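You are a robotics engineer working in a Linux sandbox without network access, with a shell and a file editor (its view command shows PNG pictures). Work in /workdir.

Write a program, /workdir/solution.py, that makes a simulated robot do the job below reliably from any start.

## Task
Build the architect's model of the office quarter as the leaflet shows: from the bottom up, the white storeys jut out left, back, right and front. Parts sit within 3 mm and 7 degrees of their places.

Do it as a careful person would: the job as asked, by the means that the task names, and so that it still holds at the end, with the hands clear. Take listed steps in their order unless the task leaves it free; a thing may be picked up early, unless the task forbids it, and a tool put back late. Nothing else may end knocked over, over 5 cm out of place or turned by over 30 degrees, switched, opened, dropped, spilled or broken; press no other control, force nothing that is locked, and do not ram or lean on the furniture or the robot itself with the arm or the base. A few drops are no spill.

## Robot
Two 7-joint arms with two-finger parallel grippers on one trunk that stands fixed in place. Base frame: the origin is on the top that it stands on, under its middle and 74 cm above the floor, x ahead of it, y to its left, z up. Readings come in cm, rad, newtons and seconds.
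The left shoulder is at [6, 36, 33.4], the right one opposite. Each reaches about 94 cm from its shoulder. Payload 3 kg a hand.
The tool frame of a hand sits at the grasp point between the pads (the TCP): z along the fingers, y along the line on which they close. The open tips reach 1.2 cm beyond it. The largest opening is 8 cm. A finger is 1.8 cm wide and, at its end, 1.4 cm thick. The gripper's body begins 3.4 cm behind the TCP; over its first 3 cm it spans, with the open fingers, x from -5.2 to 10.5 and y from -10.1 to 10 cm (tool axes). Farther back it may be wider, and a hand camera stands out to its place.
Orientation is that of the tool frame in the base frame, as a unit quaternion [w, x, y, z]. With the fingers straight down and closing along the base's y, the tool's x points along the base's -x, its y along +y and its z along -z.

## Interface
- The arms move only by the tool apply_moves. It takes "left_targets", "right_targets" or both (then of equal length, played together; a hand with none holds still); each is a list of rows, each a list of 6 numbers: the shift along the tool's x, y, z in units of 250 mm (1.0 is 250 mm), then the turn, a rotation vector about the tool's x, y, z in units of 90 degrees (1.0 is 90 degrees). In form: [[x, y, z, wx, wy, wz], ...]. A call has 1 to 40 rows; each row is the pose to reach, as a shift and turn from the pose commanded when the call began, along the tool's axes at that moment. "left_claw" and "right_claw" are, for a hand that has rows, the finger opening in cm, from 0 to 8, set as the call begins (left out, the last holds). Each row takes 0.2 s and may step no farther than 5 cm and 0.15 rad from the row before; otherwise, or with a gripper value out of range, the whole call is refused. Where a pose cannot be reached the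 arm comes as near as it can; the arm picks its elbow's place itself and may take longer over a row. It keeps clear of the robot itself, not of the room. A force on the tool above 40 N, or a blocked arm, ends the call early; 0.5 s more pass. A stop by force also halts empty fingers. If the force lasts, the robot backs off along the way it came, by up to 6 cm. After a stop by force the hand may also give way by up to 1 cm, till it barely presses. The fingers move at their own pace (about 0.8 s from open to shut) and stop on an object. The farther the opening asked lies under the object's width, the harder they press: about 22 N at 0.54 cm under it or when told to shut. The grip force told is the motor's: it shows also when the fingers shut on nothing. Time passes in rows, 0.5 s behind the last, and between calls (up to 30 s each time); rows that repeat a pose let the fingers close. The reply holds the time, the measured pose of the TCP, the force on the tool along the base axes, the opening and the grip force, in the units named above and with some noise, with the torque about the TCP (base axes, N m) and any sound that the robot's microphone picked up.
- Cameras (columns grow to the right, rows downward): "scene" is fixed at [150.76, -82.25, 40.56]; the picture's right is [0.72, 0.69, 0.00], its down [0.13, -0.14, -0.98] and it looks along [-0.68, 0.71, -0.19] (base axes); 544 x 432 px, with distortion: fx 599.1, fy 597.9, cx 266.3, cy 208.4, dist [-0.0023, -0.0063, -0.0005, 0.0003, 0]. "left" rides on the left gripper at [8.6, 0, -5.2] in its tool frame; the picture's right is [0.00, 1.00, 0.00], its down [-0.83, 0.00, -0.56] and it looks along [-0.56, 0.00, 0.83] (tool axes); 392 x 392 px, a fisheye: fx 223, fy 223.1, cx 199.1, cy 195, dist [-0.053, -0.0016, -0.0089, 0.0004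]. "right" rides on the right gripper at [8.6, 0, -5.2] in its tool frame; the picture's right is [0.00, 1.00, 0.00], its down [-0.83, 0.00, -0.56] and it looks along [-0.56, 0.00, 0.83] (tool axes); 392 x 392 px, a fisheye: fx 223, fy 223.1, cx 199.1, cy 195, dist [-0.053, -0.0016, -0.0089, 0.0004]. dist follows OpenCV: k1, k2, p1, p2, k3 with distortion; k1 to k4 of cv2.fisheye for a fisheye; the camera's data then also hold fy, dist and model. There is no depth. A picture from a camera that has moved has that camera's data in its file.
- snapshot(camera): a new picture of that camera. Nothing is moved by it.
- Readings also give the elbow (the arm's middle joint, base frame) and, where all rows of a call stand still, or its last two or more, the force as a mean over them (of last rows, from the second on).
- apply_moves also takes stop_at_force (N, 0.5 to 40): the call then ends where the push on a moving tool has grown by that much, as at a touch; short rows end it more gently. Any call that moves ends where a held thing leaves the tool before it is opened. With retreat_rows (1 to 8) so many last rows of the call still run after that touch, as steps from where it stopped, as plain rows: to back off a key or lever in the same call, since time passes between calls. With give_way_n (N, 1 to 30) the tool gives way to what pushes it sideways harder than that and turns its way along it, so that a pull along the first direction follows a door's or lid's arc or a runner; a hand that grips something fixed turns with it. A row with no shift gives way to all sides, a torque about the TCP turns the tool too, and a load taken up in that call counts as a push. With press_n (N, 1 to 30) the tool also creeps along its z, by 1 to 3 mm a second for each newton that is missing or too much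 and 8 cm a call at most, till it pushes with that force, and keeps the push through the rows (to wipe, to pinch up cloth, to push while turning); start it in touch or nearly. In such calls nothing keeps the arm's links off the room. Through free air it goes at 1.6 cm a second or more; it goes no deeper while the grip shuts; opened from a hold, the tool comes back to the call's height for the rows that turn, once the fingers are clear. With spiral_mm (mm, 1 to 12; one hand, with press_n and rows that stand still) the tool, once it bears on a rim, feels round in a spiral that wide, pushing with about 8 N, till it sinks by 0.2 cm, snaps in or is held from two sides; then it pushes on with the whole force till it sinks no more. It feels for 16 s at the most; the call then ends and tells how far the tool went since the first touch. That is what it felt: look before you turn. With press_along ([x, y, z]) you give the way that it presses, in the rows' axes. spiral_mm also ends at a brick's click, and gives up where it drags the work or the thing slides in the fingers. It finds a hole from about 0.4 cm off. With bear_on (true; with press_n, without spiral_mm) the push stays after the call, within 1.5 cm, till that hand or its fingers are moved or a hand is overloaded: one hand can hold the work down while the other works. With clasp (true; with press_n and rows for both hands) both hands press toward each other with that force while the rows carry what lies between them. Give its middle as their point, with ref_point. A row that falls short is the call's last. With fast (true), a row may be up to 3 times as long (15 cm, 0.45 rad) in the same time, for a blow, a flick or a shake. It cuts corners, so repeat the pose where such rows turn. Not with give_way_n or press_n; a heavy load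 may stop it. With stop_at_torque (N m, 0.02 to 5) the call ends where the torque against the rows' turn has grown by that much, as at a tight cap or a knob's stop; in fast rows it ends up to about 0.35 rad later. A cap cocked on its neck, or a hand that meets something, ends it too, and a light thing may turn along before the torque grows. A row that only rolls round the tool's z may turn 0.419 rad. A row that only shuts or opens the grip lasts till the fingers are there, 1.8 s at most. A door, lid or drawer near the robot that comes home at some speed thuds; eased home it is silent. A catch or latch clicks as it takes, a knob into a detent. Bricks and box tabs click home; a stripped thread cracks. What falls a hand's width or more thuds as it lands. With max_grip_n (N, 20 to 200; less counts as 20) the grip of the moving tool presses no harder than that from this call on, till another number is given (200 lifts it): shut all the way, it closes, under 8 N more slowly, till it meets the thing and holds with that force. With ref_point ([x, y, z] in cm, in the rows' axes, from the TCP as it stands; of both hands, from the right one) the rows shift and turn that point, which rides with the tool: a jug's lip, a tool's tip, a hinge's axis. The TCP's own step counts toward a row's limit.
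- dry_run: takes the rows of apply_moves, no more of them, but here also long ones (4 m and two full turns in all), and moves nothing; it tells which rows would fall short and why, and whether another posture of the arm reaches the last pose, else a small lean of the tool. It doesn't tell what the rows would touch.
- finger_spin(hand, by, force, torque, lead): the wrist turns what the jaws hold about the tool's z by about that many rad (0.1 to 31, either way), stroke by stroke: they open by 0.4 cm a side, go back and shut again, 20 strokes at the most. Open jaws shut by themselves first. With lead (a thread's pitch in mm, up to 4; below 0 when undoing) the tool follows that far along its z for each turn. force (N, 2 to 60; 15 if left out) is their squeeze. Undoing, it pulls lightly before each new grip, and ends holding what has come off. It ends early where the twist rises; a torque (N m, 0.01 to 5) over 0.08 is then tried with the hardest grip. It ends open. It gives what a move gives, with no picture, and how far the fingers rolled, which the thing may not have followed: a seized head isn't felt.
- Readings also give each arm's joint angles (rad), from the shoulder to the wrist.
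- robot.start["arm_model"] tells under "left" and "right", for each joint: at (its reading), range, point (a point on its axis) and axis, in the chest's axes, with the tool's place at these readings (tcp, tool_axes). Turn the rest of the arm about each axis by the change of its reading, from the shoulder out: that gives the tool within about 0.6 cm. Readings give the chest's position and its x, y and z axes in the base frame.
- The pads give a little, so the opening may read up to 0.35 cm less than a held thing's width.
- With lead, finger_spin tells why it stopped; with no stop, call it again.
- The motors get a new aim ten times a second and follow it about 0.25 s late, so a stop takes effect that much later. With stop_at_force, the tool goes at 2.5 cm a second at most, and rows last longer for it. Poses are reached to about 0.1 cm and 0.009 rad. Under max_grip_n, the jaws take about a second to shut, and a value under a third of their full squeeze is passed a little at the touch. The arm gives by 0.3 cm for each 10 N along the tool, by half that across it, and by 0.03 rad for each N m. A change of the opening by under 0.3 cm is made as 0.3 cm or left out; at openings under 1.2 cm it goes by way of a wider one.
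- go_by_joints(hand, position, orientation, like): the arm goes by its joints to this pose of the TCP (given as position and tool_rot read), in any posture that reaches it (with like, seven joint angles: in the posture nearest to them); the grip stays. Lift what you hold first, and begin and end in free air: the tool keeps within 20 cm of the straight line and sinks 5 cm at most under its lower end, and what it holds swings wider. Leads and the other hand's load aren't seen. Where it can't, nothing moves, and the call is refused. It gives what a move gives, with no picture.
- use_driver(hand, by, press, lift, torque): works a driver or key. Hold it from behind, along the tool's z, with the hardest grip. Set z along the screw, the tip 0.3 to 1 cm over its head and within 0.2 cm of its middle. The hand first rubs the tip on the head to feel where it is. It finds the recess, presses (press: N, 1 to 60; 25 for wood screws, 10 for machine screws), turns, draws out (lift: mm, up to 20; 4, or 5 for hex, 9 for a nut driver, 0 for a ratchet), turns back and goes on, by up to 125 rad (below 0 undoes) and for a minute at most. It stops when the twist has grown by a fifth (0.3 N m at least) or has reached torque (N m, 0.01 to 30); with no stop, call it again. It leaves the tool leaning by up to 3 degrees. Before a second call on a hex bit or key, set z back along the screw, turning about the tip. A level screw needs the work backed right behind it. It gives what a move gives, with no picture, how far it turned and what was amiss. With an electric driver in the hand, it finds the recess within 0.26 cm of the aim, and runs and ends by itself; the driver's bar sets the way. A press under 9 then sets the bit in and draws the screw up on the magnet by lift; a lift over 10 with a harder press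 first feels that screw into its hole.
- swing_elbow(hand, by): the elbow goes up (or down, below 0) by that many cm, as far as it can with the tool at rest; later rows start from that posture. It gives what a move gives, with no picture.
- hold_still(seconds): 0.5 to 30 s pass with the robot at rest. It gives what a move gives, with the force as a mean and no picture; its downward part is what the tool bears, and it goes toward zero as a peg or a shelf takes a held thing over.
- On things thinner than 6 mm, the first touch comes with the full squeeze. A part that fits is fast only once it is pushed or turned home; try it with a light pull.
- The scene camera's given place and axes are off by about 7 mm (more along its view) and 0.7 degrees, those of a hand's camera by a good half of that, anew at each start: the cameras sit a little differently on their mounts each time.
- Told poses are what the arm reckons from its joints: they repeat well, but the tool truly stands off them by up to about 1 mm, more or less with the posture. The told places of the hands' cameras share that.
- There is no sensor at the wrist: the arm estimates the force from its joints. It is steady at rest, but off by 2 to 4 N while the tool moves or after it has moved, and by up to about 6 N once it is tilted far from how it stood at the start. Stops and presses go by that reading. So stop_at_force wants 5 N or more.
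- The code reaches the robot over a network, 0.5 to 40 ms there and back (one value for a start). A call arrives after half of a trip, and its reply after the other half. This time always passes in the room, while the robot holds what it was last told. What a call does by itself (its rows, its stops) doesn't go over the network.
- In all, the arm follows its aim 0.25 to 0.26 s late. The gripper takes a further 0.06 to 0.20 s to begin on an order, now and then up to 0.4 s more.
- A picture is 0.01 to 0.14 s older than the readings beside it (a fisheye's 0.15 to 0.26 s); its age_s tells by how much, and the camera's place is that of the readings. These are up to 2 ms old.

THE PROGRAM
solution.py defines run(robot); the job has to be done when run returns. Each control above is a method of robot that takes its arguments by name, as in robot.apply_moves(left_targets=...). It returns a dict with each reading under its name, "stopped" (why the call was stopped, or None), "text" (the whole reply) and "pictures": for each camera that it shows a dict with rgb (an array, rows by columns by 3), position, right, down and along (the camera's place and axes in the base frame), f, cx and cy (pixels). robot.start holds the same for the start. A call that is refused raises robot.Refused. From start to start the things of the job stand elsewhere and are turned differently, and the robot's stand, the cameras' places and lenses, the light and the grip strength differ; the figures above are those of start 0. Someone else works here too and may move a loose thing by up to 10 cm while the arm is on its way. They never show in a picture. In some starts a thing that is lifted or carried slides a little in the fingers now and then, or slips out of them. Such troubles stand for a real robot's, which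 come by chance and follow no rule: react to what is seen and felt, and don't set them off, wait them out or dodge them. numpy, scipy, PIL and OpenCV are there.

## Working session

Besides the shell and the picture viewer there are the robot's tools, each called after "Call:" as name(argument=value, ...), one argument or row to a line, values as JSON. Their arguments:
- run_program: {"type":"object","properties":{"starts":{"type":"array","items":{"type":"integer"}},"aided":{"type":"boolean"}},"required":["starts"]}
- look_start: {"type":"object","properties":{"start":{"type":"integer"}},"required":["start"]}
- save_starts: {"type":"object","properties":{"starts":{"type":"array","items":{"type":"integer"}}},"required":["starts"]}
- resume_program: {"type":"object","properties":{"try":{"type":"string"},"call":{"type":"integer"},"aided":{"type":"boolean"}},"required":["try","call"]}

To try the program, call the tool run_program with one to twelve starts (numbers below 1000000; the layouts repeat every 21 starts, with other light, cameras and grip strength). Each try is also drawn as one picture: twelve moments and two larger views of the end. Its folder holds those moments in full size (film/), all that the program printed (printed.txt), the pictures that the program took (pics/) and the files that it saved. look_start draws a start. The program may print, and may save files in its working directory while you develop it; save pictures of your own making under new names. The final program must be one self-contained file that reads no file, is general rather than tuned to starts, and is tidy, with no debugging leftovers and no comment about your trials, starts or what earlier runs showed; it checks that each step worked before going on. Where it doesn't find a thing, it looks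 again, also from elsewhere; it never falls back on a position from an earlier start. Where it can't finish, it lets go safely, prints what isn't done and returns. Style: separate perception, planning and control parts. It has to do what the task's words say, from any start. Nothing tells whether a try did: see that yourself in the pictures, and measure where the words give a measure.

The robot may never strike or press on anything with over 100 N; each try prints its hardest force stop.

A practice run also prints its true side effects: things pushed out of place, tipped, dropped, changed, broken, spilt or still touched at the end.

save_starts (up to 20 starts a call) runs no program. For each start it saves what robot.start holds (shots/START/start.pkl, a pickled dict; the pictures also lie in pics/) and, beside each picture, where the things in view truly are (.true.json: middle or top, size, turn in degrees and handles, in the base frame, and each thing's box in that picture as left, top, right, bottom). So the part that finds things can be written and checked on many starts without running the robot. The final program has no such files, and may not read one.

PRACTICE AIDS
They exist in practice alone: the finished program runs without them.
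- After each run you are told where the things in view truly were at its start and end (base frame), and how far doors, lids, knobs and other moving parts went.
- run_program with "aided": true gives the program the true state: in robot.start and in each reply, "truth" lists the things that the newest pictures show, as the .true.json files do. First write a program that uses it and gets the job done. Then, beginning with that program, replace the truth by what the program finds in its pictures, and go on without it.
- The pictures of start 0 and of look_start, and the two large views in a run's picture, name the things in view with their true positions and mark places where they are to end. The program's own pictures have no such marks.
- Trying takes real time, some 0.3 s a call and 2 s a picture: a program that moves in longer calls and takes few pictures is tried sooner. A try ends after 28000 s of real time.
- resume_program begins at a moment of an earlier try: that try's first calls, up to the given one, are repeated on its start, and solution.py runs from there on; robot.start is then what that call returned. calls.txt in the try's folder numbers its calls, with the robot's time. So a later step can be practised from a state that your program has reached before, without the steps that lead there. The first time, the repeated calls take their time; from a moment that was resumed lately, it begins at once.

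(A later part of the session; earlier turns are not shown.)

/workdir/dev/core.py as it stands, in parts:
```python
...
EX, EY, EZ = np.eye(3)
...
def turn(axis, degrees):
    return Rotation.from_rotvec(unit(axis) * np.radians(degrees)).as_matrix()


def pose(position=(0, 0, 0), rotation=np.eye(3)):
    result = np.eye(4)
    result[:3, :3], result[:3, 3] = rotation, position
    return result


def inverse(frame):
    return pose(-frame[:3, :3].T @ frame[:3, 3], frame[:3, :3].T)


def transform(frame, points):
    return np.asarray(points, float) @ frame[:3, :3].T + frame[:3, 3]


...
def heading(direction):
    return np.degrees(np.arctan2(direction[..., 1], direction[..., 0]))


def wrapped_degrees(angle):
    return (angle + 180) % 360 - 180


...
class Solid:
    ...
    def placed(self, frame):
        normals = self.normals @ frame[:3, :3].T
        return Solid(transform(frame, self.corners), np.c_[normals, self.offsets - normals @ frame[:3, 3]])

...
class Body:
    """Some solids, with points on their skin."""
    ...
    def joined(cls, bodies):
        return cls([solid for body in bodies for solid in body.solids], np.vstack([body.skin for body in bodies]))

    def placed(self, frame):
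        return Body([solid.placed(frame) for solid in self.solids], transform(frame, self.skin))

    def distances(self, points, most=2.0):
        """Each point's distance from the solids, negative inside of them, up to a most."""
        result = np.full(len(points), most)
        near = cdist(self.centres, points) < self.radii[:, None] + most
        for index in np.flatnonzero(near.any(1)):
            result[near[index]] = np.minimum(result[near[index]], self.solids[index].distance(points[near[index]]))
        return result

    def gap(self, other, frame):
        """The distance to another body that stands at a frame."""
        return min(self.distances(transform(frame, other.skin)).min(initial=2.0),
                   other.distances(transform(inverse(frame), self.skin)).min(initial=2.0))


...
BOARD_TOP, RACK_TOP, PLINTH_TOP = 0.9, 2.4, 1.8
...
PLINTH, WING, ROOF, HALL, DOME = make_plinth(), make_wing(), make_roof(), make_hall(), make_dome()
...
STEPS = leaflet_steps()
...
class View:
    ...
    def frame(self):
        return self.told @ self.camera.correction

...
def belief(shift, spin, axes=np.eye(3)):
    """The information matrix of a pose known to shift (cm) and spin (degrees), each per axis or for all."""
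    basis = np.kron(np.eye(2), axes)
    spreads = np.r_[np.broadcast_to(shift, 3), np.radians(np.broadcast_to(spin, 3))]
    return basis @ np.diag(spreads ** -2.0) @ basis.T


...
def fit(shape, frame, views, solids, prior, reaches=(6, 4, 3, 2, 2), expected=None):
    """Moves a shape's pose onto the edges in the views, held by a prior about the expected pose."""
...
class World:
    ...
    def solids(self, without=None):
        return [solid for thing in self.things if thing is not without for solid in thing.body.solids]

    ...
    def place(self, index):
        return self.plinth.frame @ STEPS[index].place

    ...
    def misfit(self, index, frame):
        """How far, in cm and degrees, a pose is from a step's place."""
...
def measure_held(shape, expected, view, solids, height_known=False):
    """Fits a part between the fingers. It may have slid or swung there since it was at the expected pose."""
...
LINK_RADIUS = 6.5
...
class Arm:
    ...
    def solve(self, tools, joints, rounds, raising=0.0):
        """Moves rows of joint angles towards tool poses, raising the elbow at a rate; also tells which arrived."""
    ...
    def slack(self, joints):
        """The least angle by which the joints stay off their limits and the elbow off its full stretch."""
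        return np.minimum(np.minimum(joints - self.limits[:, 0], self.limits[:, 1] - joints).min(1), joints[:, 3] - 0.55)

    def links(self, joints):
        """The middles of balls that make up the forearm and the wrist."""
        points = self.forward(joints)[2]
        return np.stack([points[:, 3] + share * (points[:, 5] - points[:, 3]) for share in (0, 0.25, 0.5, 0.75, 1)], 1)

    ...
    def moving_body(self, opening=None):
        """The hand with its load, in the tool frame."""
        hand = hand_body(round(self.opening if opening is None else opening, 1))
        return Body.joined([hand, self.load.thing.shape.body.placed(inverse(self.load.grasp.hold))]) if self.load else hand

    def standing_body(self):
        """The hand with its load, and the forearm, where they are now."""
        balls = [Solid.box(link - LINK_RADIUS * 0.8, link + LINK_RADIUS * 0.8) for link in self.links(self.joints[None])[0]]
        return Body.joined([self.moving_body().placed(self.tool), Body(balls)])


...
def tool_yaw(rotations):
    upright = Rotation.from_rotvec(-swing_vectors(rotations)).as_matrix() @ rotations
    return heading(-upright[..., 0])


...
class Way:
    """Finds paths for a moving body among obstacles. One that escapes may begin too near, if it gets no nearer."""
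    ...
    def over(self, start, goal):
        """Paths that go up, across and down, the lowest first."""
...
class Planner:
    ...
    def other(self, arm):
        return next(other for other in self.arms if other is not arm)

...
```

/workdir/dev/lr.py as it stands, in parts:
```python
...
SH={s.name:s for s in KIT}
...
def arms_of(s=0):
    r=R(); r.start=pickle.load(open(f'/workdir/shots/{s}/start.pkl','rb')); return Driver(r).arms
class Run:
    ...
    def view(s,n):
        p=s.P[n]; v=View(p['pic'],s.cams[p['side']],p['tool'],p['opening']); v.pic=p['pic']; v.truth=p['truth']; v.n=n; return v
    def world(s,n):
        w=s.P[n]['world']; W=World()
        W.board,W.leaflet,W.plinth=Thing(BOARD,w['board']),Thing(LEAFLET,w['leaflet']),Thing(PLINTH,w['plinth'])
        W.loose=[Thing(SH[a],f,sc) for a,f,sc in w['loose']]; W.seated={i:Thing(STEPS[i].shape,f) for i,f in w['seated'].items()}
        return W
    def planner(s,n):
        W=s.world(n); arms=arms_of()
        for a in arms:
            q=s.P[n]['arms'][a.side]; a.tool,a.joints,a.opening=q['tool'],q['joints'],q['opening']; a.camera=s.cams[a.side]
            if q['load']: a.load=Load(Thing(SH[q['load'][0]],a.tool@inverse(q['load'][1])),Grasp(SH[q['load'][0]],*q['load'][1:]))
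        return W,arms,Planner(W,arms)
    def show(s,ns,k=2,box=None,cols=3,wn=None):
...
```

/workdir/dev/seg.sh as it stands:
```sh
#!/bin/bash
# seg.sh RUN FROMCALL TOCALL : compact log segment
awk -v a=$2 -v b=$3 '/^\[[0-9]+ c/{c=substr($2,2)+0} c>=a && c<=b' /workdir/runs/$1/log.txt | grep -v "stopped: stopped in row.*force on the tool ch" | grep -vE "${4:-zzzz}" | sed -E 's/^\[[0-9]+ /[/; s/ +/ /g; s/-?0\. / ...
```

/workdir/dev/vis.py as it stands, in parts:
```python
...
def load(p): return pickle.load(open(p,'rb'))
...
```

```bash
cd /workdir && dev/seg.sh 011_start5 226 245 "  track" | head -42; cd dev; cat > t_x.py <<'E'
from lr import *
np.set_printoptions(precision=2,suppress=True,linewidth=200)
r=Run('011_start5')
for n in range(74,79):
    for k,q in r.P[n]['arms'].items(): print(n,k,q['tool'][:3,3],q['joints'],tool_yaw(q['tool'][:3,:3]),q['opening'],r.P[n]['caller'][-3:])
print(arms_of()[1].limits.T)
E
OMP_NUM_THREADS=1 python3 t_x.py; sed -n 240,246p ../runs/011_start5/calls.txt
```

```text
[c228 p73] feel False left to go [ 0 0.03 -0.02] F [ 0.4 1.5 -0.1] 
[c229 p73] closed True 2.18 32.3
[c232 p74] held tree score 0.26 moved(tool) [-0.03 0 -0.02] [-0.24 0.37 0.04] truth far
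[c232 p74] plinth True 0.55 seen 212 [48.44 12.09 1.03] lean 0.0 yaw 89.4
[c234 p74] feel False left to go [-0.06 -0.03 -0.23] F [-0.2 1.1 6.8] load [48.16 19.12 1.66] lean 0.3 yaw -165.9
[c234 p74] lower -0.07 
[c235 p75] plinth True 0.55 seen 156 [48.4 12.07 1.02] lean 0.0 yaw 89.4
[c235 p75] held tree score 0.11 moved(tool) [-0.02 0 -0.02] [ 0.16 0.43 -0.01] truth far
[c235 p75] stands_home True [0.12 0.26]
[c238 p76] plinth True 0.54 seen 270 [48.45 12.07 0.99] lean 0.0 yaw 89.4
[c238 p76] confirm tree 1 False [0.37 0.8 ]
[c238 p76] INSPECT tree 1
[c245 p79] plinth True 0.48 seen 617 [48.39 12.08 0.97] lean 0.0 yaw 89.4
[c245 p79] confirm tree 1 False [0.38 0.12]
[c245 p79] ==== step 7 tree 2
[c245 p79] PLAN tree cost 9.5 seats True 3.3s
 pick left c1.7 tcp [64.13 34.83 2.37] lean 1 yaw 4 w0.5 o2.3 hold [-0.33 0 0.95]
 drop right c0.9 tcp [55.67 2. 5.85] lean 0 yaw 44 w2.3 o4.1 hold [0 0 4.18] 
 meet left c1.7 tcp [ 52.89 -12. 15. ] lean 48 yaw -82 w0.5 o2.3 hold [-0.33 0 0.95] 
 meet right c0.9 tcp [ 53.59 -14.52 16.93] lean 48 yaw 82 w2.3 o4.1 hold [0 0 4.18]
[c245 p79] route right None 4.0s [ 49.99 -43.99 30.39]
[c245 p79] TROUBLE the right hand has no clear way back None
[c245 p79] ==== step 7 tree 2
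[c245 p79] PLAN tree cost 9.5 seats True 5.4s
 pick left c3.1 tcp [66.98 35.05 2.73] lean 29 yaw -176 w2.3 o4.1 hold [0.63 0 3.82]
 drop left c6.4 tcp [55.22 1.56 5.49] lean 60 yaw -136 w2.3 o4.1 hold [0.63 0 3.82]
[c245 p79] route right None 3.7s [ 49.99 -43.99 30.39]
[c245 p79] TROUBLE the right hand has no clear way back None
[c245 p79] ==== step 7 tree 2
[c245 p79] PLAN tree cost 10.5 seats True 5.3s
 pick left c2.2 tcp [59.16 38.57 2.46] lean 0 yaw -180 w0.5 o2.3 hold [-0.33 0 0.95]
 drop right c0.6 tcp [55.67 2. 5.45] lean 0 yaw 44 w2.3 o4.1 hold [0 0 3.78] 
 meet left c2.2 tcp [ 52.89 -12. 15. ] lean 48 yaw -82 w0.5 o2.3 hold [-0.33 0 0.95] 
 meet right c0.6 tcp [ 53.49 -14.23 16.66] lean 48 yaw 82 w2.3 o4.1 hold [0 0 3.78]
[c245 p79] route right None 4.0s [ 49.99 -43.99 30.39]
[c245 p79] TROUBLE the right hand has no clear way back None
[c245 p79] ==== step 7 tree 2
[c245 p79] PLAN tree cost 10.9 seats True 5.1s
 pick left c2.4 tcp [59.36 38.57 2.88] lean 15 yaw 0 w0.5 o2.3 hold [0.75 0 0.75]
 drop right c0.6 tcp [55.67 2. 5.45] lean 0 yaw 44 w2.3 o4.1 hold [0 0 3.78] 
 meet left c2.4 tcp [ 52.89 -12. 15. ] lean 55 yaw 100 w0.5 o2.3 hold [0.75 0 0.75] 
 meet right c0.6 tcp [ 53.31 -14.86 16.17] lean 55 yaw 80 w2.3 o4.1 hold [0 0 3.78]
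74 left [48.19 19.13  5.43] [-0.04  0.36  0.35  2.51 -0.38  0.32 -2.24] -165.8637198981872 2.18 ['carry_out', 'seat', 'stands_home']
74 right [ 50.02 -44.04  30.37] [-0.42 -0.27  0.23  2.44  0.07  0.98 -1.81] 90.08098342045852 7.99 ['carry_out', 'seat', 'stands_home']
75 left [48.18 19.08 12.2 ] [-0.15  0.15  0.51  2.55 -0.15  0.48 -2.4 ] -165.8637198981872 4.09 ['build', 'try_step', 'carry_out']
75 right [ 50.02 -44.04  30.37] [-0.42 -0.27  0.23  2.44  0.07  0.98 -1.81] 90.08098342045852 7.99 ['build', 'try_step', 'carry_out']
76 left [50.73 20.51 11.98] [-0.15  0.27  0.44  2.34  0.06  0.77 -1.96] -125.88785600410992 7.99 ['inspect', 'look_around', 'look']
76 right [ 50.03 -44.04  30.37] [-0.42 -0.27  0.23  2.44  0.07  0.98 -1.81] 90.08098342045852 7.99 ['inspect', 'look_around', 'look']
77 left [49.89 44.   30.44] [-0.38 -0.28  0.19  2.44  0.06  0.97 -1.8 ] -89.83791869503706 7.99 ['inspect', 'look_around', 'look']
77 right [46.14 20.72 12.12] [ 0.56  0.83  0.58  1.52 -0.79  1.08  1.54] -6.0134244878919985 7.99 ['inspect', 'look_around', 'look']
78 left [49.9  43.98 30.44] [-0.38 -0.28  0.19  2.44  0.06  0.97 -1.8 ] -90.0 7.99 ['inspect', 'look_around', 'look']
78 right [49.78 17.07 12.11] [-0.01  1.07  1.05  1.64 -0.78  0.94 -0.46] 96.21458475588202 7.99 ['inspect', 'look_around', 'look']
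[[-2.86 -1.73 -2.86  0.1  -2.86 -0.58 -3.65]
 [ 2.86  1.73  2.86  3.04  2.86  3.12  2.08]]
240 599.0 s snapshot
241 602.0 s apply_moves
242 606.6 s apply_moves
243 606.6 s snapshot
244 611.7 s apply_moves
245 611.7 s snapshot
```

```bash
cd /workdir/dev; dev=1; ./seg.sh 011_start5 226 245 | grep -E "track tree" | head -8; cat > t_x.py <<'E'
from lr import *
np.set_printoptions(precision=2,suppress=True,linewidth=200)
r=Run('011_start5')
W,arms,P=r.planner(78)
arm=arms[1]; goal=arm.parking
body, obstacles = arm.moving_body(None), Body.joined([P.obstacles(), P.other(arm).standing_body()])
way=Way(body,obstacles,False)
print(obstacles.gap(body,arm.tool), arm.sag)
for tools in itertools.islice(way.over(arm.tool,goal),8):
    joints=[arm.joints[None]]; msg='ok'
    for k,tool in enumerate(tools):
        step,reached=arm.solve(tool[None],joints[-1],5)
        if not reached[0] or arm.slack(step)[0]<0.03: msg=f'fail {k} {reached} {step}'; break
        joints.append(step)
    gaps = obstacles.distances(arm.links(np.vstack(joints)).reshape(-1, 3), LINK_RADIUS).reshape(len(joints), -1)
    print(len(tools),msg,gaps.min(),gaps[0].min(),np.unravel_index(gaps.argmin(),gaps.shape),arm.links(np.vstack(joints)).reshape(-1, 3)[gaps.argmin()],joints[-1])
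t=W.seated[6]; print(t.frame[:3,3],W.place(6)[:3,3])
r.show([73,74,75,76,77,78],k=3,box=(W.place(6)[:3,3]+(0,0,2.5),70),cols=3)
E
OMP_NUM_THREADS=1 python3 t_x.py
```

```text
[c226 p73] track tree score 0.40 (was 0.56) seen 76 moved [-0.04 0.02 0.02 0.56 1.13 -0.01] truth far
[c226 p73] track tree score 0.64 (was 0.55) seen 91 moved [-0.01 0 0.01 -0.16 0.58 0 ] truth d [ 0.03 -0.05 -0.01] tilt 92/90.6 dyaw -0.0
[c238 p76] track tree score 0.63 (was 0.56) seen 29 moved [ 0.21 0.16 0 -0.59 -0.13 0.06] truth far
[c245 p79] track tree score 0.46 (was 0.56) seen 87 moved [0.01 0 0 0.7 0.03 0.15] truth far
[c245 p79] track tree score 0.00 (was 0.56) seen 0 moved [0 0 0 0 0 0.] truth far
2.0 0.9294706828999015
17 ok 5.76355624704528 6.5 (np.int64(17), np.int64(0)) [  4.9  -59.54  56.  ] [[-1.95  0.87  1.95  2.38 -0.83  1.3  -1.11]]
51 fail 25 [ True] [[-1.05  1.24  1.67  2.28 -1.15  1.37 -3.63]] 6.5 6.5 (np.int64(0), np.int64(0)) [ 35.73 -29.03  44.94] [[-1.02  1.23  1.65  2.26 -1.14  1.34 -3.49]]
19 ok 5.454791292803222 6.5 (np.int64(19), np.int64(0)) [  4.97 -59.85  55.68] [[-1.94  0.89  1.94  2.37 -0.84  1.31 -1.1 ]]
53 fail 27 [ True] [[-1.05  1.26  1.7   2.27 -1.14  1.4  -3.62]] 6.5 6.5 (np.int64(0), np.int64(0)) [ 35.73 -29.03  44.94] [[-1.02  1.24  1.68  2.26 -1.13  1.38 -3.49]]
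20 ok 5.158697486148569 6.5 (np.int64(20), np.int64(0)) [  5.03 -60.14  55.36] [[-1.93  0.9   1.94  2.37 -0.85  1.32 -1.09]]
54 fail 28 [ True] [[-1.05  1.28  1.73  2.26 -1.13  1.44 -3.62]] 6.5 6.5 (np.int64(0), np.int64(0)) [ 35.73 -29.03  44.94] [[-1.02  1.26  1.71  2.24 -1.12  1.41 -3.48]]
21 ok 4.873755811810902 6.5 (np.int64(21), np.int64(0)) [  5.1  -60.43  55.05] [[-1.93  0.91  1.94  2.37 -0.86  1.33 -1.09]]
55 fail 30 [ True] [[-1.08  1.32  1.78  2.26 -1.14  1.5  -3.75]] 6.5 6.5 (np.int64(0), np.int64(0)) [ 35.73 -29.03  44.94] [[-1.05  1.29  1.76  2.25 -1.13  1.47 -3.61]]
[48.42 19.25  1.69] [48.12 19.07  1.69]
```

View /tmp/a.png

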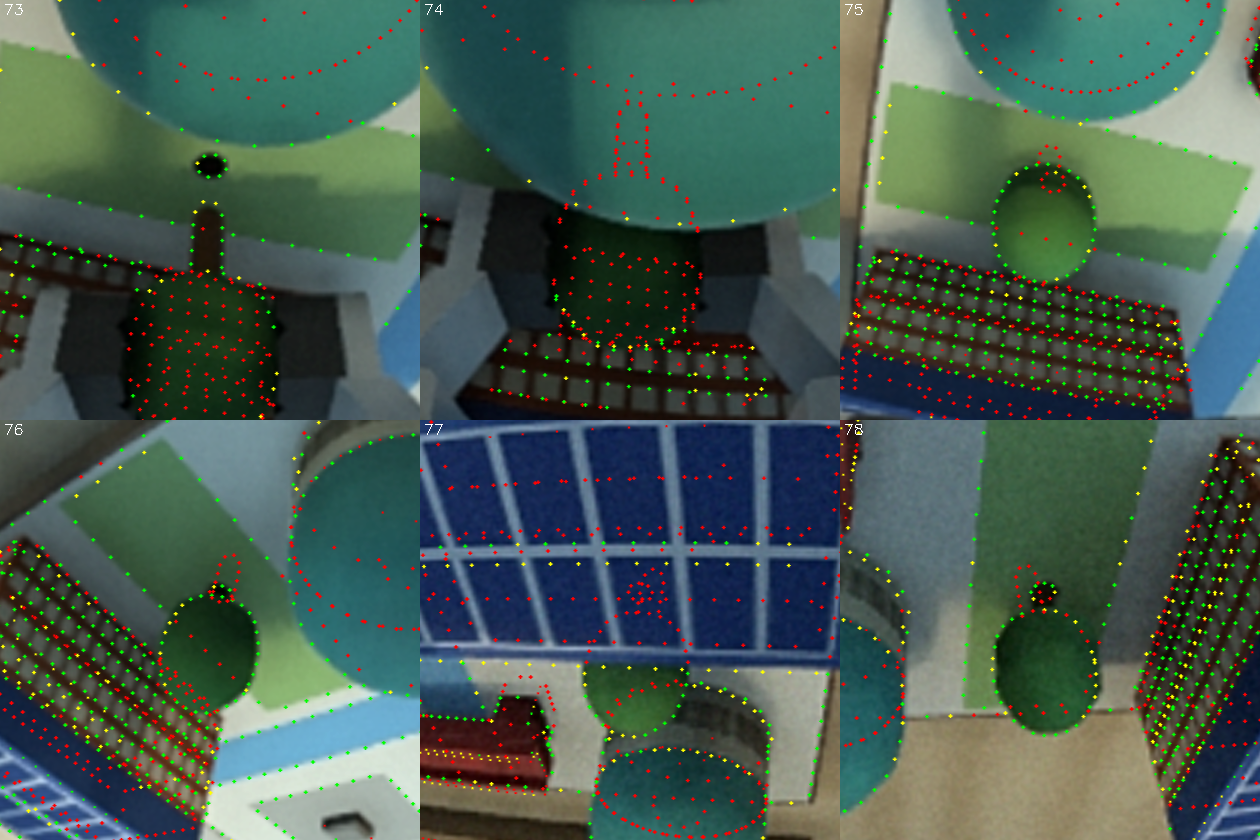

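```bash
cd /workdir/dev; cat > fin.py <<'E'
from lr import *
import sys
np.set_printoptions(precision=2,suppress=True,linewidth=200)
def final_truth(r):
    for p in r.P[::-1]:
        if p['truth'] and any('plinth' in t['name'] for t in p['truth']): yield p
for d in sorted(glob.glob('/workdir/runs/'+sys.argv[1]+'*'),key=lambda s:int(s.split('start')[1])):
    r=Run(d); W=r.world(len(r.P)-1); out=[]
    for i in (6,7,8,9,17):
        hist=[]
        for p in final_truth(r):
            if i not in p['world']['seated']: break
            pl=[t for t in p['truth'] if 'plinth' in t['name']][0]
            k=round(wrapped_degrees(heading(W.plinth.frame[:3,0])-pl['yaw'])/90)*90
            F=pose((*pl['centre'][:2],0.9),turn(EZ,pl['yaw']+k))
            c=transform(F@STEPS[i].place,STEPS[i].shape.centre)
            for t in p['truth']:
                if STEPS[i].shape.name in t['name'] and np.linalg.norm(c-t['centre'])<1: hist.append((np.array(t['centre'])-c,t['tilt']))
            if hist: break
        est=W.misfit(i,W.seated[i].frame) if i in W.seated else None
        out.append('%d %s est %s'%(i,hist and '%s t%s'%hist[0] or '',est and np.array(est)))
    print(d.split('start')[1],' | '.join(out))
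E
OMP_NUM_THREADS=1 python3 fin.py 011_; grep -n "def misfit" -A12 ../src/3*
```

```text
0 6 [ 0.1 -0.1 -0. ] t3 est [0.18 2.25] | 7  est [0.05 1.25] | 8  est [0.09 1.18] | 9  est [0.07 1.62] | 17 [ 0.3  0.1 -0. ] t0 est [0.09 0.58]
1 6  est [0.07 0.95] | 7  est [0.01 1.32] | 8  est [0.11 0.78] | 9 [ 0.  0. -0.] t0 est [0.03 1.23] | 17 [ 0.1 -0.1 -0. ] t0 est [0.2  0.56]
2 6  est [0.09 2.82] | 7  est [0.09 0.33] | 8 [0.05 0.08 0.  ] t0 est [0.05 1.52] | 9  est [0.05 2.35] | 17 [ 0.19  0.12 -0.  ] t0 est [0.06 0.46]
3 6  est [0.12 3.62] | 7  est [0.1  4.53] | 8 [ 0.  0. -0.] t0 est [0.09 2.42] | 9  est None | 17  est None
4 6  est [0.07 0.66] | 7  est [0.02 0.19] | 8  est [0.06 1.17] | 9 [-0.1   0.03  0.  ] t0 est [0.01 0.13] | 17 [ 0.1   0.14 -0.  ] t0 est [0.16 0.56]
5 6  est [0.37 0.8 ] | 7  est None | 8  est None | 9  est None | 17  est None
6 6 [-0. -0. -0.] t0 est [0.05 1.16] | 7  est [0.04 1.59] | 8  est [0.02 1.53] | 9  est [0.3  0.47] | 17 [ 0.1 -0.  -0. ] t0 est [0.05 1.06]
7 6  est [0.05 0.56] | 7  est [0.04 1.86] | 8 [-0.1  0.1 -0. ] t0 est [0.03 0.99] | 9  est [0.14 1.99] | 17 [ 0.1  0.1 -0. ] t0 est [0.18 0.88]
8 6  est [0.04 0.51] | 7  est [0.08 3.13] | 8  est [0.04 0.62] | 9 [-0.    0.07  0.  ] t0 est [0.07 1.63] | 17 [ 0.09  0.06 -0.  ] t0 est [0.17 0.41]
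9 6  est [0.09 0.56] | 7  est [0.09 1.88] | 8 [-0.07  0.06  0.  ] t0 est [0.03 0.72] | 9  est None | 17 [0.11 0.01 0.  ] t0 est [0.15 0.59]
10 6  est [0.1  0.92] | 7  est [0.01 1.53] | 8  est [0.11 1.69] | 9 [ 0.08 -0.01  0.  ] t0 est [0.05 1.35] | 17 [ 0.21 -0.11  0.  ] t0 est [0.1  1.16]
11 6  est [0.07 0.68] | 7  est [0.09 1.47] | 8  est [0.02 1.54] | 9  est None | 17 [ 0.2 -0.1 -0. ] t0 est [0.2 0.2]
721:    def misfit(self, index, frame):
722-        """How far, in cm and degrees, a pose is from a step's place."""
723-        shape, place = STEPS[index].shape, self.place(index)
724-        distance = np.linalg.norm(transform(frame, shape.centre) - transform(place, shape.centre))
725-        if shape.is_round:
726-            return distance, degrees_between(frame[:3, 2], place[:3, 2])
727-        return distance, np.degrees(Rotation.from_matrix((inverse(frame) @ place @ shape.symmetries)[:, :3, :3]).magnitude().min())
728-
729-
730-def measure_held(shape, expected, view, solids, height_known=False):
731-    """Fits a part between the fingers. It may have slid or swung there since it was at the expected pose."""
732-    axes, height = view.tool[:3, :3], belief((9, 9, 0.02 if height_known else 9), 90)
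733-    tilt = 4 if shape.is_peg else 1.5
```

```bash
cd /workdir/dev; sed -n '/^class World/,$p' ../src/3*
```

```text
class World:
    """What is known of the things on the table: the layout, the loose parts and the model so far."""

    def __init__(self):
        self.board = self.leaflet = self.plinth = None
        self.loose, self.seated, self.phantoms = [], {}, []

    @property
    def things(self):
        return [thing for thing in (self.board, self.leaflet, self.plinth, *self.seated.values(), *self.loose) if thing]

    def solids(self, without=None):
        return [solid for thing in self.things if thing is not without for solid in thing.body.solids]

    def stack_tops(self):
        """The seated steps that carry no other part yet."""
        return sorted(set(self.seated) - {STEPS[index].carrier for index in self.seated})

    def near_model(self, point):
        return bool(self.seated) and self.plinth.body.distances(np.array([[*point[:2], PLINTH_TOP]]), 5.0)[0] < 5.0

    def place(self, index):
        return self.plinth.frame @ STEPS[index].place

    def find_layout(self, views, middle):
        """Finds the plinth, the board and the leaflet in pictures from high up. Tells whether it did."""
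        level = belief((3, 3, 0.05), (0.1, 0.1, 5))
        plinth = scan(PLINTH, yaws(3), (*middle, BOARD_TOP + PLINTH.anchor[2]), (15, 24), views, [], level)
        if plinth.score < DOUBTFUL:
            return False
        self.plinth = Thing(PLINTH, plinth.frame)
        for camera in {view.camera for view in views}:
            camera.take_white(plinth.frame, views)
        across = np.vstack([yaws(1.5, 66, 115), yaws(1.5, -114, -65)])
        board = scan(BOARD, across, (*self.plinth.centre[:2], BOARD.anchor[2]), (9, 15), views, self.plinth.body.solids, level)
        self.board = Thing(BOARD, board.frame)
        behind = self.board.centre * (1, 1, 0) + (-24, 0, LEAFLET_FOOT)
        leaflet = scan(LEAFLET, yaws(2, 60, 121) @ LEAFLET_LEAN, behind, (9, 27), views, [], belief((3, 3, 0.1), (1, 1, 5)))
        self.leaflet = Thing(LEAFLET, leaflet.frame)
        return min(board.score, leaflet.score) > DOUBTFUL / 2

    def calibrate(self, views):
        self.plinth.move_to(calibrate(self.plinth.frame, views, []))
        for camera in {view.camera for view in views}:
            camera.take_white(self.plinth.frame, views)

    def track_layout(self, views):
        for thing, lean in ((self.board, 0.1), (self.leaflet, 1.0)):
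            prior = belief((0.5, 0.5, 0.05), (lean, lean, 1))
            thing.move_to(fit(thing.shape, thing.frame, views, self.solids(thing), prior, (5, 3, 2)).frame)

    def move_plinth(self, frame):
        change = frame @ inverse(self.plinth.frame)
        for thing in [self.plinth, *self.seated.values()]:
            thing.move_to(change @ thing.frame)

    def track_plinth(self, views, hiding=()):
        """Refits the plinth, and the model with it, if enough of it is in sight. False if it is not where it was."""
        level = pose((*self.plinth.frame[:2, 3], BOARD_TOP), turn(EZ, heading(self.plinth.frame[:3, 0])))
        result = fit(PLINTH, level, views, self.solids(self.plinth) + list(hiding), belief((0.4, 0.4, 0.08), (0.12, 0.12, 1.5)))
        if result.score > DOUBTFUL and result.seen > 30:
            self.move_plinth(result.frame)
        return result.score > DOUBTFUL or result.seen < 60

    def find_plinth(self, views):
        middle = (*self.plinth.frame[:2, 3], BOARD_TOP + PLINTH.anchor[2])
        result = scan(PLINTH, yaws(3), middle, 12, views, [], belief((3, 3, 0.05), (0.1, 0.1, 5)))
        if result.score > DOUBTFUL:
            self.move_plinth(result.frame)
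        return self.track_plinth(views)

    def track(self, thing, views, hiding=(), slack=0.3):
        """Refits a part that is thought not to have moved, or only a little."""
        shape, solids = thing.shape, self.solids(thing) + list(hiding)
        lean = 4 if shape.is_peg else 1.5
        prior = belief((slack, slack, 0.06), (lean, lean, 5))
        result = fit(shape, thing.frame, views, solids, prior)
        if result.score < 0.7 * thing.score and result.seen > 5 and slack > 0.2:
            rotations = yaws(5, -20, 21) @ thing.frame[:3, :3]
            scores, anchors = best_poses(shape, rotations, [transform(thing.frame, shape.anchor)], 1.2, 0.15, views)
            nudged = fit(shape, anchored(shape, anchors[scores.argmax()], rotations[scores.argmax()]), views, solids, prior)
            if nudged.score > max(1.3 * result.score, 0.7 * thing.score):
                return nudged
        return result

    def track_loose(self, views, target=None):
        """Refits the loose parts that the views show well, and returns those that are gone, after dropping them."""
        gone = []
        for thing in self.loose:
            near = [view for view in best_views(views, thing.centre, self.solids(thing), 3)
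                    if np.linalg.norm(view.eye - thing.centre) < 27]
            if thing is target:
                near = views
            if near:
                result = self.track(thing, near)
                if result.score < min(0.55 * thing.score, DOUBTFUL) and (thing is target or result.seen > 15):
                    gone.append(thing)
                elif thing is target or result.score > 0.85 * thing.score:
                    thing.move_to(result.frame)
        self.loose = [thing for thing in self.loose if thing not in gone]
        return gone

    def forget(self, thing):
        """Drops a loose part that could not be taken. A find at the same place counts for less from now on."""
        self.loose.remove(thing)
        self.phantoms.append(thing)

    def credit(self, shape, result):
        """A find, with its score lowered for each time that no such part could be taken there."""
        count = sum(thing.shape is shape and same_place(shape, result.frame, thing.frame) for thing in self.phantoms)
        return result._replace(score=result.score * 0.85 ** count)

    def missing(self, held=()):
        """How many parts of each kind are not accounted for."""
        known = [thing.shape for thing in [*self.loose, *self.seated.values(), *held]]
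        return {shape: count - known.count(shape) for shape, count in KIT.items() if count > known.count(shape)}

    def aim(self, index):
        """Where to seat a step's part: at its place, but within the play of its socket on the carrier."""
        step, place = STEPS[index], self.place(index)
        if step.carrier is None:
            return place
        carrier = self.seated[step.carrier].frame
        offset = (carrier[:3, 3] - self.place(step.carrier)[:3, 3]) * (1, 1, 0)
        play = 0.0 if step.shape.is_peg else 0.04
        return shifted(place, unit(offset) * max(np.linalg.norm(offset) - play, 0))

    def misfit(self, index, frame):
        """How far, in cm and degrees, a pose is from a step's place."""
        shape, place = STEPS[index].shape, self.place(index)
        distance = np.linalg.norm(transform(frame, shape.centre) - transform(place, shape.centre))
        if shape.is_round:
            return distance, degrees_between(frame[:3, 2], place[:3, 2])
        return distance, np.degrees(Rotation.from_matrix((inverse(frame) @ place @ shape.symmetries)[:, :3, :3]).magnitude().min())


def measure_held(shape, expected, view, solids, height_known=False):
    """Fits a part between the fingers. It may have slid or swung there since it was at the expected pose."""
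    axes, height = view.tool[:3, :3], belief((9, 9, 0.02 if height_known else 9), 90)
    tilt = 4 if shape.is_peg else 1.5
    best = fit(shape, expected, [view], solids, belief((0.15, 0.05, 0.08), (tilt, tilt + 1, tilt), axes) + height, (5, 3, 2, 2))
    loose = belief((0.4, 0.06, 0.4), (tilt, 12, tilt), axes) + height
    small = [*itertools.product([0], [0] if height_known else (0, 0.4, 0.8), (0, -12, 12)), (-0.6, 0, 0), (0.6, 0, 0)]
    large = itertools.product((0, -0.8, 0.8, -1.6, 1.6), (0, 0.7), (0, -25, 25, -50, 50))
    for slips, gain in ((small, 1.15 if shape.is_round else 1.06), (large, 1.5)):
        starts = [twisted(expected, np.r_[aside * axes[:, 0] - drop * EZ, np.radians(swing) * axes[:, 1]], view.tool[:3, 3])
                  for aside, drop, swing in slips]
        slid = max((fit(shape, start, [view], solids, loose, (7, 4, 3, 2, 2)) for start in starts), key=lambda result: result.score)
        if slid.score > max(gain * best.score, 0.7 * DOUBTFUL):
            best = slid
        if best.score > DOUBTFUL:
            break
    return best
```

```bash
cd /workdir/dev; cat > tower.py <<'E'
from lr import *
import sys
np.set_printoptions(precision=2,suppress=True,linewidth=200)
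A=[];B=[]
for d in sorted(glob.glob('/workdir/runs/'+sys.argv[1]+'*'),key=lambda s:int(s.split('start')[1])):
    r=Run(d); W=r.world(len(r.P)-1); out=[];est=[]
    if 17 not in W.seated: continue
    for i in (0,1,2,3,4,5,10,11,12,13,14,15,16,17):
        got=None
        for p in r.P[::-1]:
            pl=[t for t in p['truth'] or [] if 'plinth' in t['name']]
            if not pl: continue
            pl=pl[0]
            k=round(wrapped_degrees(heading(W.plinth.frame[:3,0])-pl['yaw'])/90)*90
            F=pose((*pl['centre'][:2],0.9),turn(EZ,pl['yaw']+k))
            c=transform(F@STEPS[i].place,STEPS[i].shape.centre)
            for t in p['truth']:
                if STEPS[i].shape.name in t['name'] and np.linalg.norm(c-t['centre'])<1: got=(np.array(t['centre'])-c)@F[:3,:3]
            if got is not None: break
        out.append(got[:2] if got is not None else [np.nan]*2)
        est.append(((transform(W.seated[i].frame,STEPS[i].shape.centre)-transform(W.place(i),STEPS[i].shape.centre))@W.plinth.frame[:3,:3])[:2])
    out=np.array(out);A.append(out);B.append(est)
    if '-v' in sys.argv: print(d.split('start')[1],'x',out[6:,0],'y',out[6:,1])
A=np.array(A);B=np.array(B)
print('true mean\n',np.nanmean(A,0).T,'\nsd\n',np.nanstd(A,0).T,'\nest mean\n',B.mean(0).T,'\nsd of est-true\n',np.nanstd(A-B,0).T)
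E
OMP_NUM_THREADS=1 python3 tower.py 011_ -v
```

```text
0 x [-0.   0.1  0.1  0.1  0.1 -0.   0.1  0.1] y [-0.1 -0.1 -0.1 -0.2 -0.2 -0.2 -0.3 -0.3]
1 x [-0.  -0.  -0.1 -0.1 -0.1 -0.1 -0.1 -0.1] y [-0.  -0.  -0.  -0.1 -0.  -0.1 -0.1 -0.1]
2 x [ 0.02  0.01 -0.04  0.01  0.07  0.11  0.12  0.11] y [-0.09 -0.14 -0.09 -0.13 -0.09 -0.19 -0.09 -0.19]Traceback (most recent call last):
  File "/workdir/dev/tower.py", line 21, in <module>
    est.append(((transform(W.seated[i].frame,STEPS[i].shape.centre)-transform(W.place(i),STEPS[i].shape.centre))@W.plinth.frame[:3,:3])[:2])
                           ~~~~~~~~^^^
KeyError: 3
```

```bash
cd /workdir/dev; sed -i 's/est.append(((transform/est.append([np.nan]*2 if i not in W.seated else ((transform/; s/B.mean(0).T/np.nanmean(B,0).T/' tower.py; OMP_NUM_THREADS=1 python3 tower.py 011_ -v
```

```text
0 x [-0.   0.1  0.1  0.1  0.1 -0.   0.1  0.1] y [-0.1 -0.1 -0.1 -0.2 -0.2 -0.2 -0.3 -0.3]
1 x [-0.  -0.  -0.1 -0.1 -0.1 -0.1 -0.1 -0.1] y [-0.  -0.  -0.  -0.1 -0.  -0.1 -0.1 -0.1]
2 x [ 0.02  0.01 -0.04  0.01  0.07  0.11  0.12  0.11] y [-0.09 -0.14 -0.09 -0.13 -0.09 -0.19 -0.09 -0.19]
4 x [0.04 0.04 0.12 0.04 0.06 0.04 0.04 0.14] y [-0.   -0.03 -0.   -0.08 -0.   -0.   -0.1  -0.1 ]
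6 x [-0.   0.1 -0.   0.1  0.1  0.1  0.1 -0. ] y [-0.1 -0.1 -0.1 -0.2 -0.1 -0.1 -0.1 -0.1]
7 x [0.1 0.1 0.1 0.1 0.1 0.1 0.1 0.1] y [-0.  -0.  -0.1 -0.1 -0.1 -0.1 -0.1 -0.1]
8 x [0.06 0.06 0.08 0.06 0.14 0.06 0.06 0.06] y [-0.1  -0.07 -0.1  -0.12 -0.1  -0.1  -0.1  -0.1 ]
9 x [0.01 0.01 0.04 0.01 0.08 0.11 0.01 0.01] y [-0.01  0.02 -0.01 -0.04 -0.01 -0.   -0.11 -0.11]
10 x [0.01 0.01 0.04 0.01 0.08 0.11 0.11 0.21] y [-0.01  0.02 -0.01 -0.04 -0.01 -0.   -0.1  -0.1 ]
11 x [-0.  -0.  -0.  -0.  -0.  -0.  -0.1 -0.1] y [-0.1 -0.1 -0.1 -0.1 -0.1 -0.1 -0.2 -0.2]
true mean
 [[ 0.02  0.   -0.01  0.    0.    0.    0.02  0.04  0.03  0.03  0.06  0.05  0.04  0.05]
 [-0.07 -0.08 -0.06 -0.03 -0.05 -0.   -0.05 -0.05 -0.06 -0.11 -0.07 -0.09 -0.13 -0.14]] 
sd
 [[0.04 0.05 0.06 0.05 0.05 0.03 0.03 0.04 0.07 0.06 0.06 0.07 0.08 0.1 ]
 [0.05 0.04 0.05 0.04 0.05 0.04 0.05 0.06 0.05 0.05 0.06 0.07 0.06 0.07]] 
est mean
 [[ 0.02  0.   -0.04  0.01  0.01 -0.   -0.01 -0.02 -0.01  0.01  0.03  0.04 -0.01 -0.02]
 [ 0.01 -0.02 -0.03  0.01 -0.05 -0.02  0.02 -0.01 -0.02 -0.03 -0.05 -0.07 -0.07 -0.11]] 
sd of est-true
 [[0.03 0.03 0.07 0.07 0.04 0.03 0.04 0.04 0.04 0.04 0.04 0.05 0.05 0.05]
 [0.04 0.05 0.03 0.02 0.04 0.03 0.05 0.08 0.03 0.05 0.04 0.05 0.04 0.1 ]]
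```

```bash
cd /workdir/dev && cat > t_x.py <<'E'
from lr import *
np.set_printoptions(precision=2,suppress=True,linewidth=200)
rows={}
for s in range(12):
    r=Run(f'011_start{s}')
    seen=set()
    for n,p in enumerate(r.P[:-1]):
        if 'sight_seat' not in p['caller']: continue
        q=p['arms'][p['side']]; name=q['load'][0]
        idx=next((i for i in range(18) if STEPS[i].shape.name==name and i not in p['world']['seated']),None)
        if idx is None or idx in seen or name=='tree': continue
        seen.add(idx)
        pl=[t for t in p['truth'] if 'plinth' in t['name']]
        W=r.world(n); v=r.view(n); sh=SH[name]
        res=measure_held(sh,q['tool']@inverse(q['load'][1]),v,W.solids(),False)
        c=transform(res.frame,sh.centre); tt=[t for t in p['truth'] if name in t['name']]
        if not tt or not pl: continue
        t=min(tt,key=lambda t:np.linalg.norm(c-t['centre'])); eh=c-t['centre']
        if np.linalg.norm(eh)>1: continue
        d=wrapped_degrees(heading(W.plinth.frame[:3,0])-pl[0]['yaw']); k=round(d/90)*90
        F=pose((*pl[0]['centre'][:2],0.9),turn(EZ,pl[0]['yaw']+k+ (d-k)))
        level = pose((*W.plinth.frame[:2, 3], BOARD_TOP), turn(EZ, heading(W.plinth.frame[:3, 0])))
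        out=[]
        for lean in (0.12,1.0):
            f=fit(PLINTH, level, [v], W.solids(W.plinth)+sh.body.placed(res.frame).solids, belief((0.4, 0.4, 0.08), (lean, lean, 1.5))).frame
            out+=list(((f@STEPS[idx].place)[:3,3]-(F@STEPS[idx].place)[:3,3]-eh)[:2])
        out+=list(np.degrees(f[:2,2]))+list(eh[:2])
        rows.setdefault(idx,[]).append(out)
for k in sorted(rows): print(k,STEPS[k].name[:12].ljust(12),len(rows[k]),np.mean(rows[k],0),np.std(rows[k],0))
E
OMP_NUM_THREADS=1 python3 t_x.py
```

```text
0 lower wing f 12 [ 0.04 -0.06  0.03 -0.06 -0.15 -0.02  0.01  0.02] [0.03 0.03 0.03 0.03 0.11 0.06 0.04 0.05]
1 upper wing f 12 [ 0.04 -0.04  0.03 -0.04 -0.12  0.    0.01  0.01] [0.04 0.03 0.04 0.03 0.11 0.07 0.04 0.05]
2 solar roof   12 [ 0.03 -0.02  0.03 -0.02 -0.05  0.05 -0.   -0.01] [0.03 0.04 0.03 0.04 0.1  0.08 0.03 0.05]
3 round hall   12 [ 0.01  0.    0.01  0.   -0.05 -0.03 -0.01 -0.01] [0.04 0.03 0.04 0.03 0.05 0.1  0.04 0.05]
4 dome         8 [ 0.03 -0.03  0.03 -0.03  0.03 -0.06 -0.03  0.01] [0.04 0.04 0.04 0.04 0.07 0.13 0.05 0.05]
5 footbridge   12 [-0.02  0.03 -0.02  0.03  0.05  0.07 -0.01 -0.05] [0.04 0.04 0.04 0.04 0.12 0.09 0.05 0.07]
10 lobby block  10 [ 0.05  0.01  0.05  0.   -0.03  0.04 -0.04  0.01] [0.03 0.05 0.03 0.05 0.06 0.1  0.06 0.04]
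11 storey jutti 10 [ 0.07  0.02  0.07  0.02  0.06  0.07 -0.05 -0.01] [0.06 0.05 0.06 0.05 0.1  0.09 0.05 0.03]
12 storey jutti 10 [ 0.04  0.02  0.05  0.   -0.02 -0.16 -0.01 -0.01] [0.05 0.06 0.05 0.06 0.14 0.12 0.05 0.05]
13 storey jutti 10 [ 0.06  0.    0.09  0.    0.15  0.01 -0.04  0.  ] [0.04 0.03 0.05 0.04 0.12 0.1  0.05 0.04]
14 storey jutti 10 [0.04 0.02 0.05 0.03 0.06 0.07 0.   0.01] [0.04 0.05 0.04 0.07 0.19 0.17 0.05 0.04]
15 roof garden  10 [ 0.04  0.01  0.09 -0.01  0.22 -0.07 -0.03  0.02] [0.04 0.06 0.07 0.08 0.18 0.17 0.05 0.04]
16 tower top    10 [ 0.04  0.03  0.06  0.05  0.06  0.05  0.01 -0.01] [0.03 0.04 0.04 0.08 0.16 0.21 0.05 0.04]
17 spire        10 [ 0.03  0.03  0.09  0.05  0.23  0.07  0.01 -0.02] [0.06 0.07 0.07 0.08 0.11 0.1  0.06 0.05]
```

```bash
cd /workdir/dev && cat > t_x.py <<'E'
from lr import *
np.set_printoptions(precision=3,suppress=True,linewidth=200)
E=[];Y={}
for s in range(12):
    r=Run(f'011_start{s}')
    pl=[t for p in r.P[:3] for t in p['truth'] if 'plinth' in t['name']][0]
    n=next(n for n,p in enumerate(r.P) if p['world']['loose'])
    W=r.world(n); E.append(W.plinth.frame[:3,3]-(*pl['centre'][:2],0.9))
    # residual of each feature
print(np.array(E).T,np.mean(E,0))
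import json
for s in (0,1,2):
    for f in glob.glob(f'/workdir/shots/{s}/pics/*scene*.true.json'):
        print(json.load(open(f))[0] if isinstance(json.load(open(f)),list) else str(json.load(open(f)))[:400])
E
OMP_NUM_THREADS=1 python3 t_x.py; sed -n '/^def fit/,/^def [a-eg-z]/p' ../src/3* | head -80
```

```text
[[ 0.023 -0.015  0.006 -0.073  0.075 -0.014  0.025  0.001 -0.014  0.005 -0.028 -0.031]
 [-0.049  0.007 -0.069 -0.014  0.037  0.022  0.009  0.028 -0.01  -0.018 -0.08   0.019]
 [-0.015  0.001 -0.074  0.019  0.017  0.065 -0.053  0.058  0.022  0.02  -0.067 -0.071]] [-0.003 -0.01  -0.007]
{'time_s': 0.0, 'things': [{'name': 'site plinth', 'centre': [49.0, 12.8, 2.2], 'size': [24.0, 19.0, 2.5], 'yaw': 90.0, 'tilt': 0, 'foot_top_z': [0.9, 3.4], 'box': [173, 235, 300, 275]}, {'name': 'lobby block', 'centre': [65.9, -5.8, 2.4], 'size': [5.6, 5.6, 2.9], 'yaw': 25.0, 'tilt': 0, 'foot_top_z': [0.9, 3.8], 'box': [210, 276, 246, 297]}, {'name': 'jutting storey', 'centre': [65.5, -18.4, 2.5]
{'time_s': 0.0, 'things': [{'name': 'site plinth', 'centre': [49.0, 12.8, 2.2], 'size': [24.0, 19.0, 2.5], 'yaw': 90.0, 'tilt': 0, 'foot_top_z': [0.9, 3.4], 'box': [222, 222, 279, 239]}, {'name': 'lobby block', 'centre': [64.4, -4.2, 2.4], 'size': [5.6, 5.6, 2.9], 'yaw': 91.0, 'tilt': 0, 'foot_top_z': [0.9, 3.8], 'box': [256, 238, 273, 246]}, {'name': 'jutting storey', 'centre': [67.1, -18.4, 2.5]
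{'time_s': 0.0, 'things': [{'name': 'site plinth', 'centre': [48.7, 13.2, 2.2], 'size': [24.0, 19.0, 2.5], 'yaw': 91.0, 'tilt': 0, 'foot_top_z': [0.9, 3.4], 'box': [146, 207, 289, 279]}, {'name': 'lobby block', 'centre': [65.4, -6.5, 2.4], 'size': [5.6, 5.6, 2.9], 'yaw': 96.0, 'tilt': 0, 'foot_top_z': [0.9, 3.8], 'box': [233, 290, 280, 328]}, {'name': 'jutting storey', 'centre': [65.8, -17.7, 2.5]
def fit(shape, frame, views, solids, prior, reaches=(6, 4, 3, 2, 2), expected=None):
    """Moves a shape's pose onto the edges in the views, held by a prior about the expected pose."""
    expected = frame if expected is None else expected
    information = prior
    for reach in reaches:
        found = [m for m in (match_edges(shape, frame, view, solids, reach) for view in views) if m is not None]
        if not found:
            break
        matches = Matches(*(np.concatenate(column) for column in zip(*found)))
        centre = transform(frame, shape.centre)
        rows, pull = twist_rows(matches, centre), twist_between(frame, expected, shape.centre)
        twist = np.zeros(6)
        for scale in np.geomspace(reach, reach / 3.5, 4):
            weighted = rows.T * robust_weights(matches, matches.offsets - rows @ twist, scale)
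            information = weighted @ rows + prior
            twist = np.linalg.solve(information, weighted @ matches.offsets + prior @ pull)
        frame = twisted(frame, twist, centre)
    return judge(shape, frame, views, solids)._replace(information=information)


def calibrate(plinth, views, solids):
```

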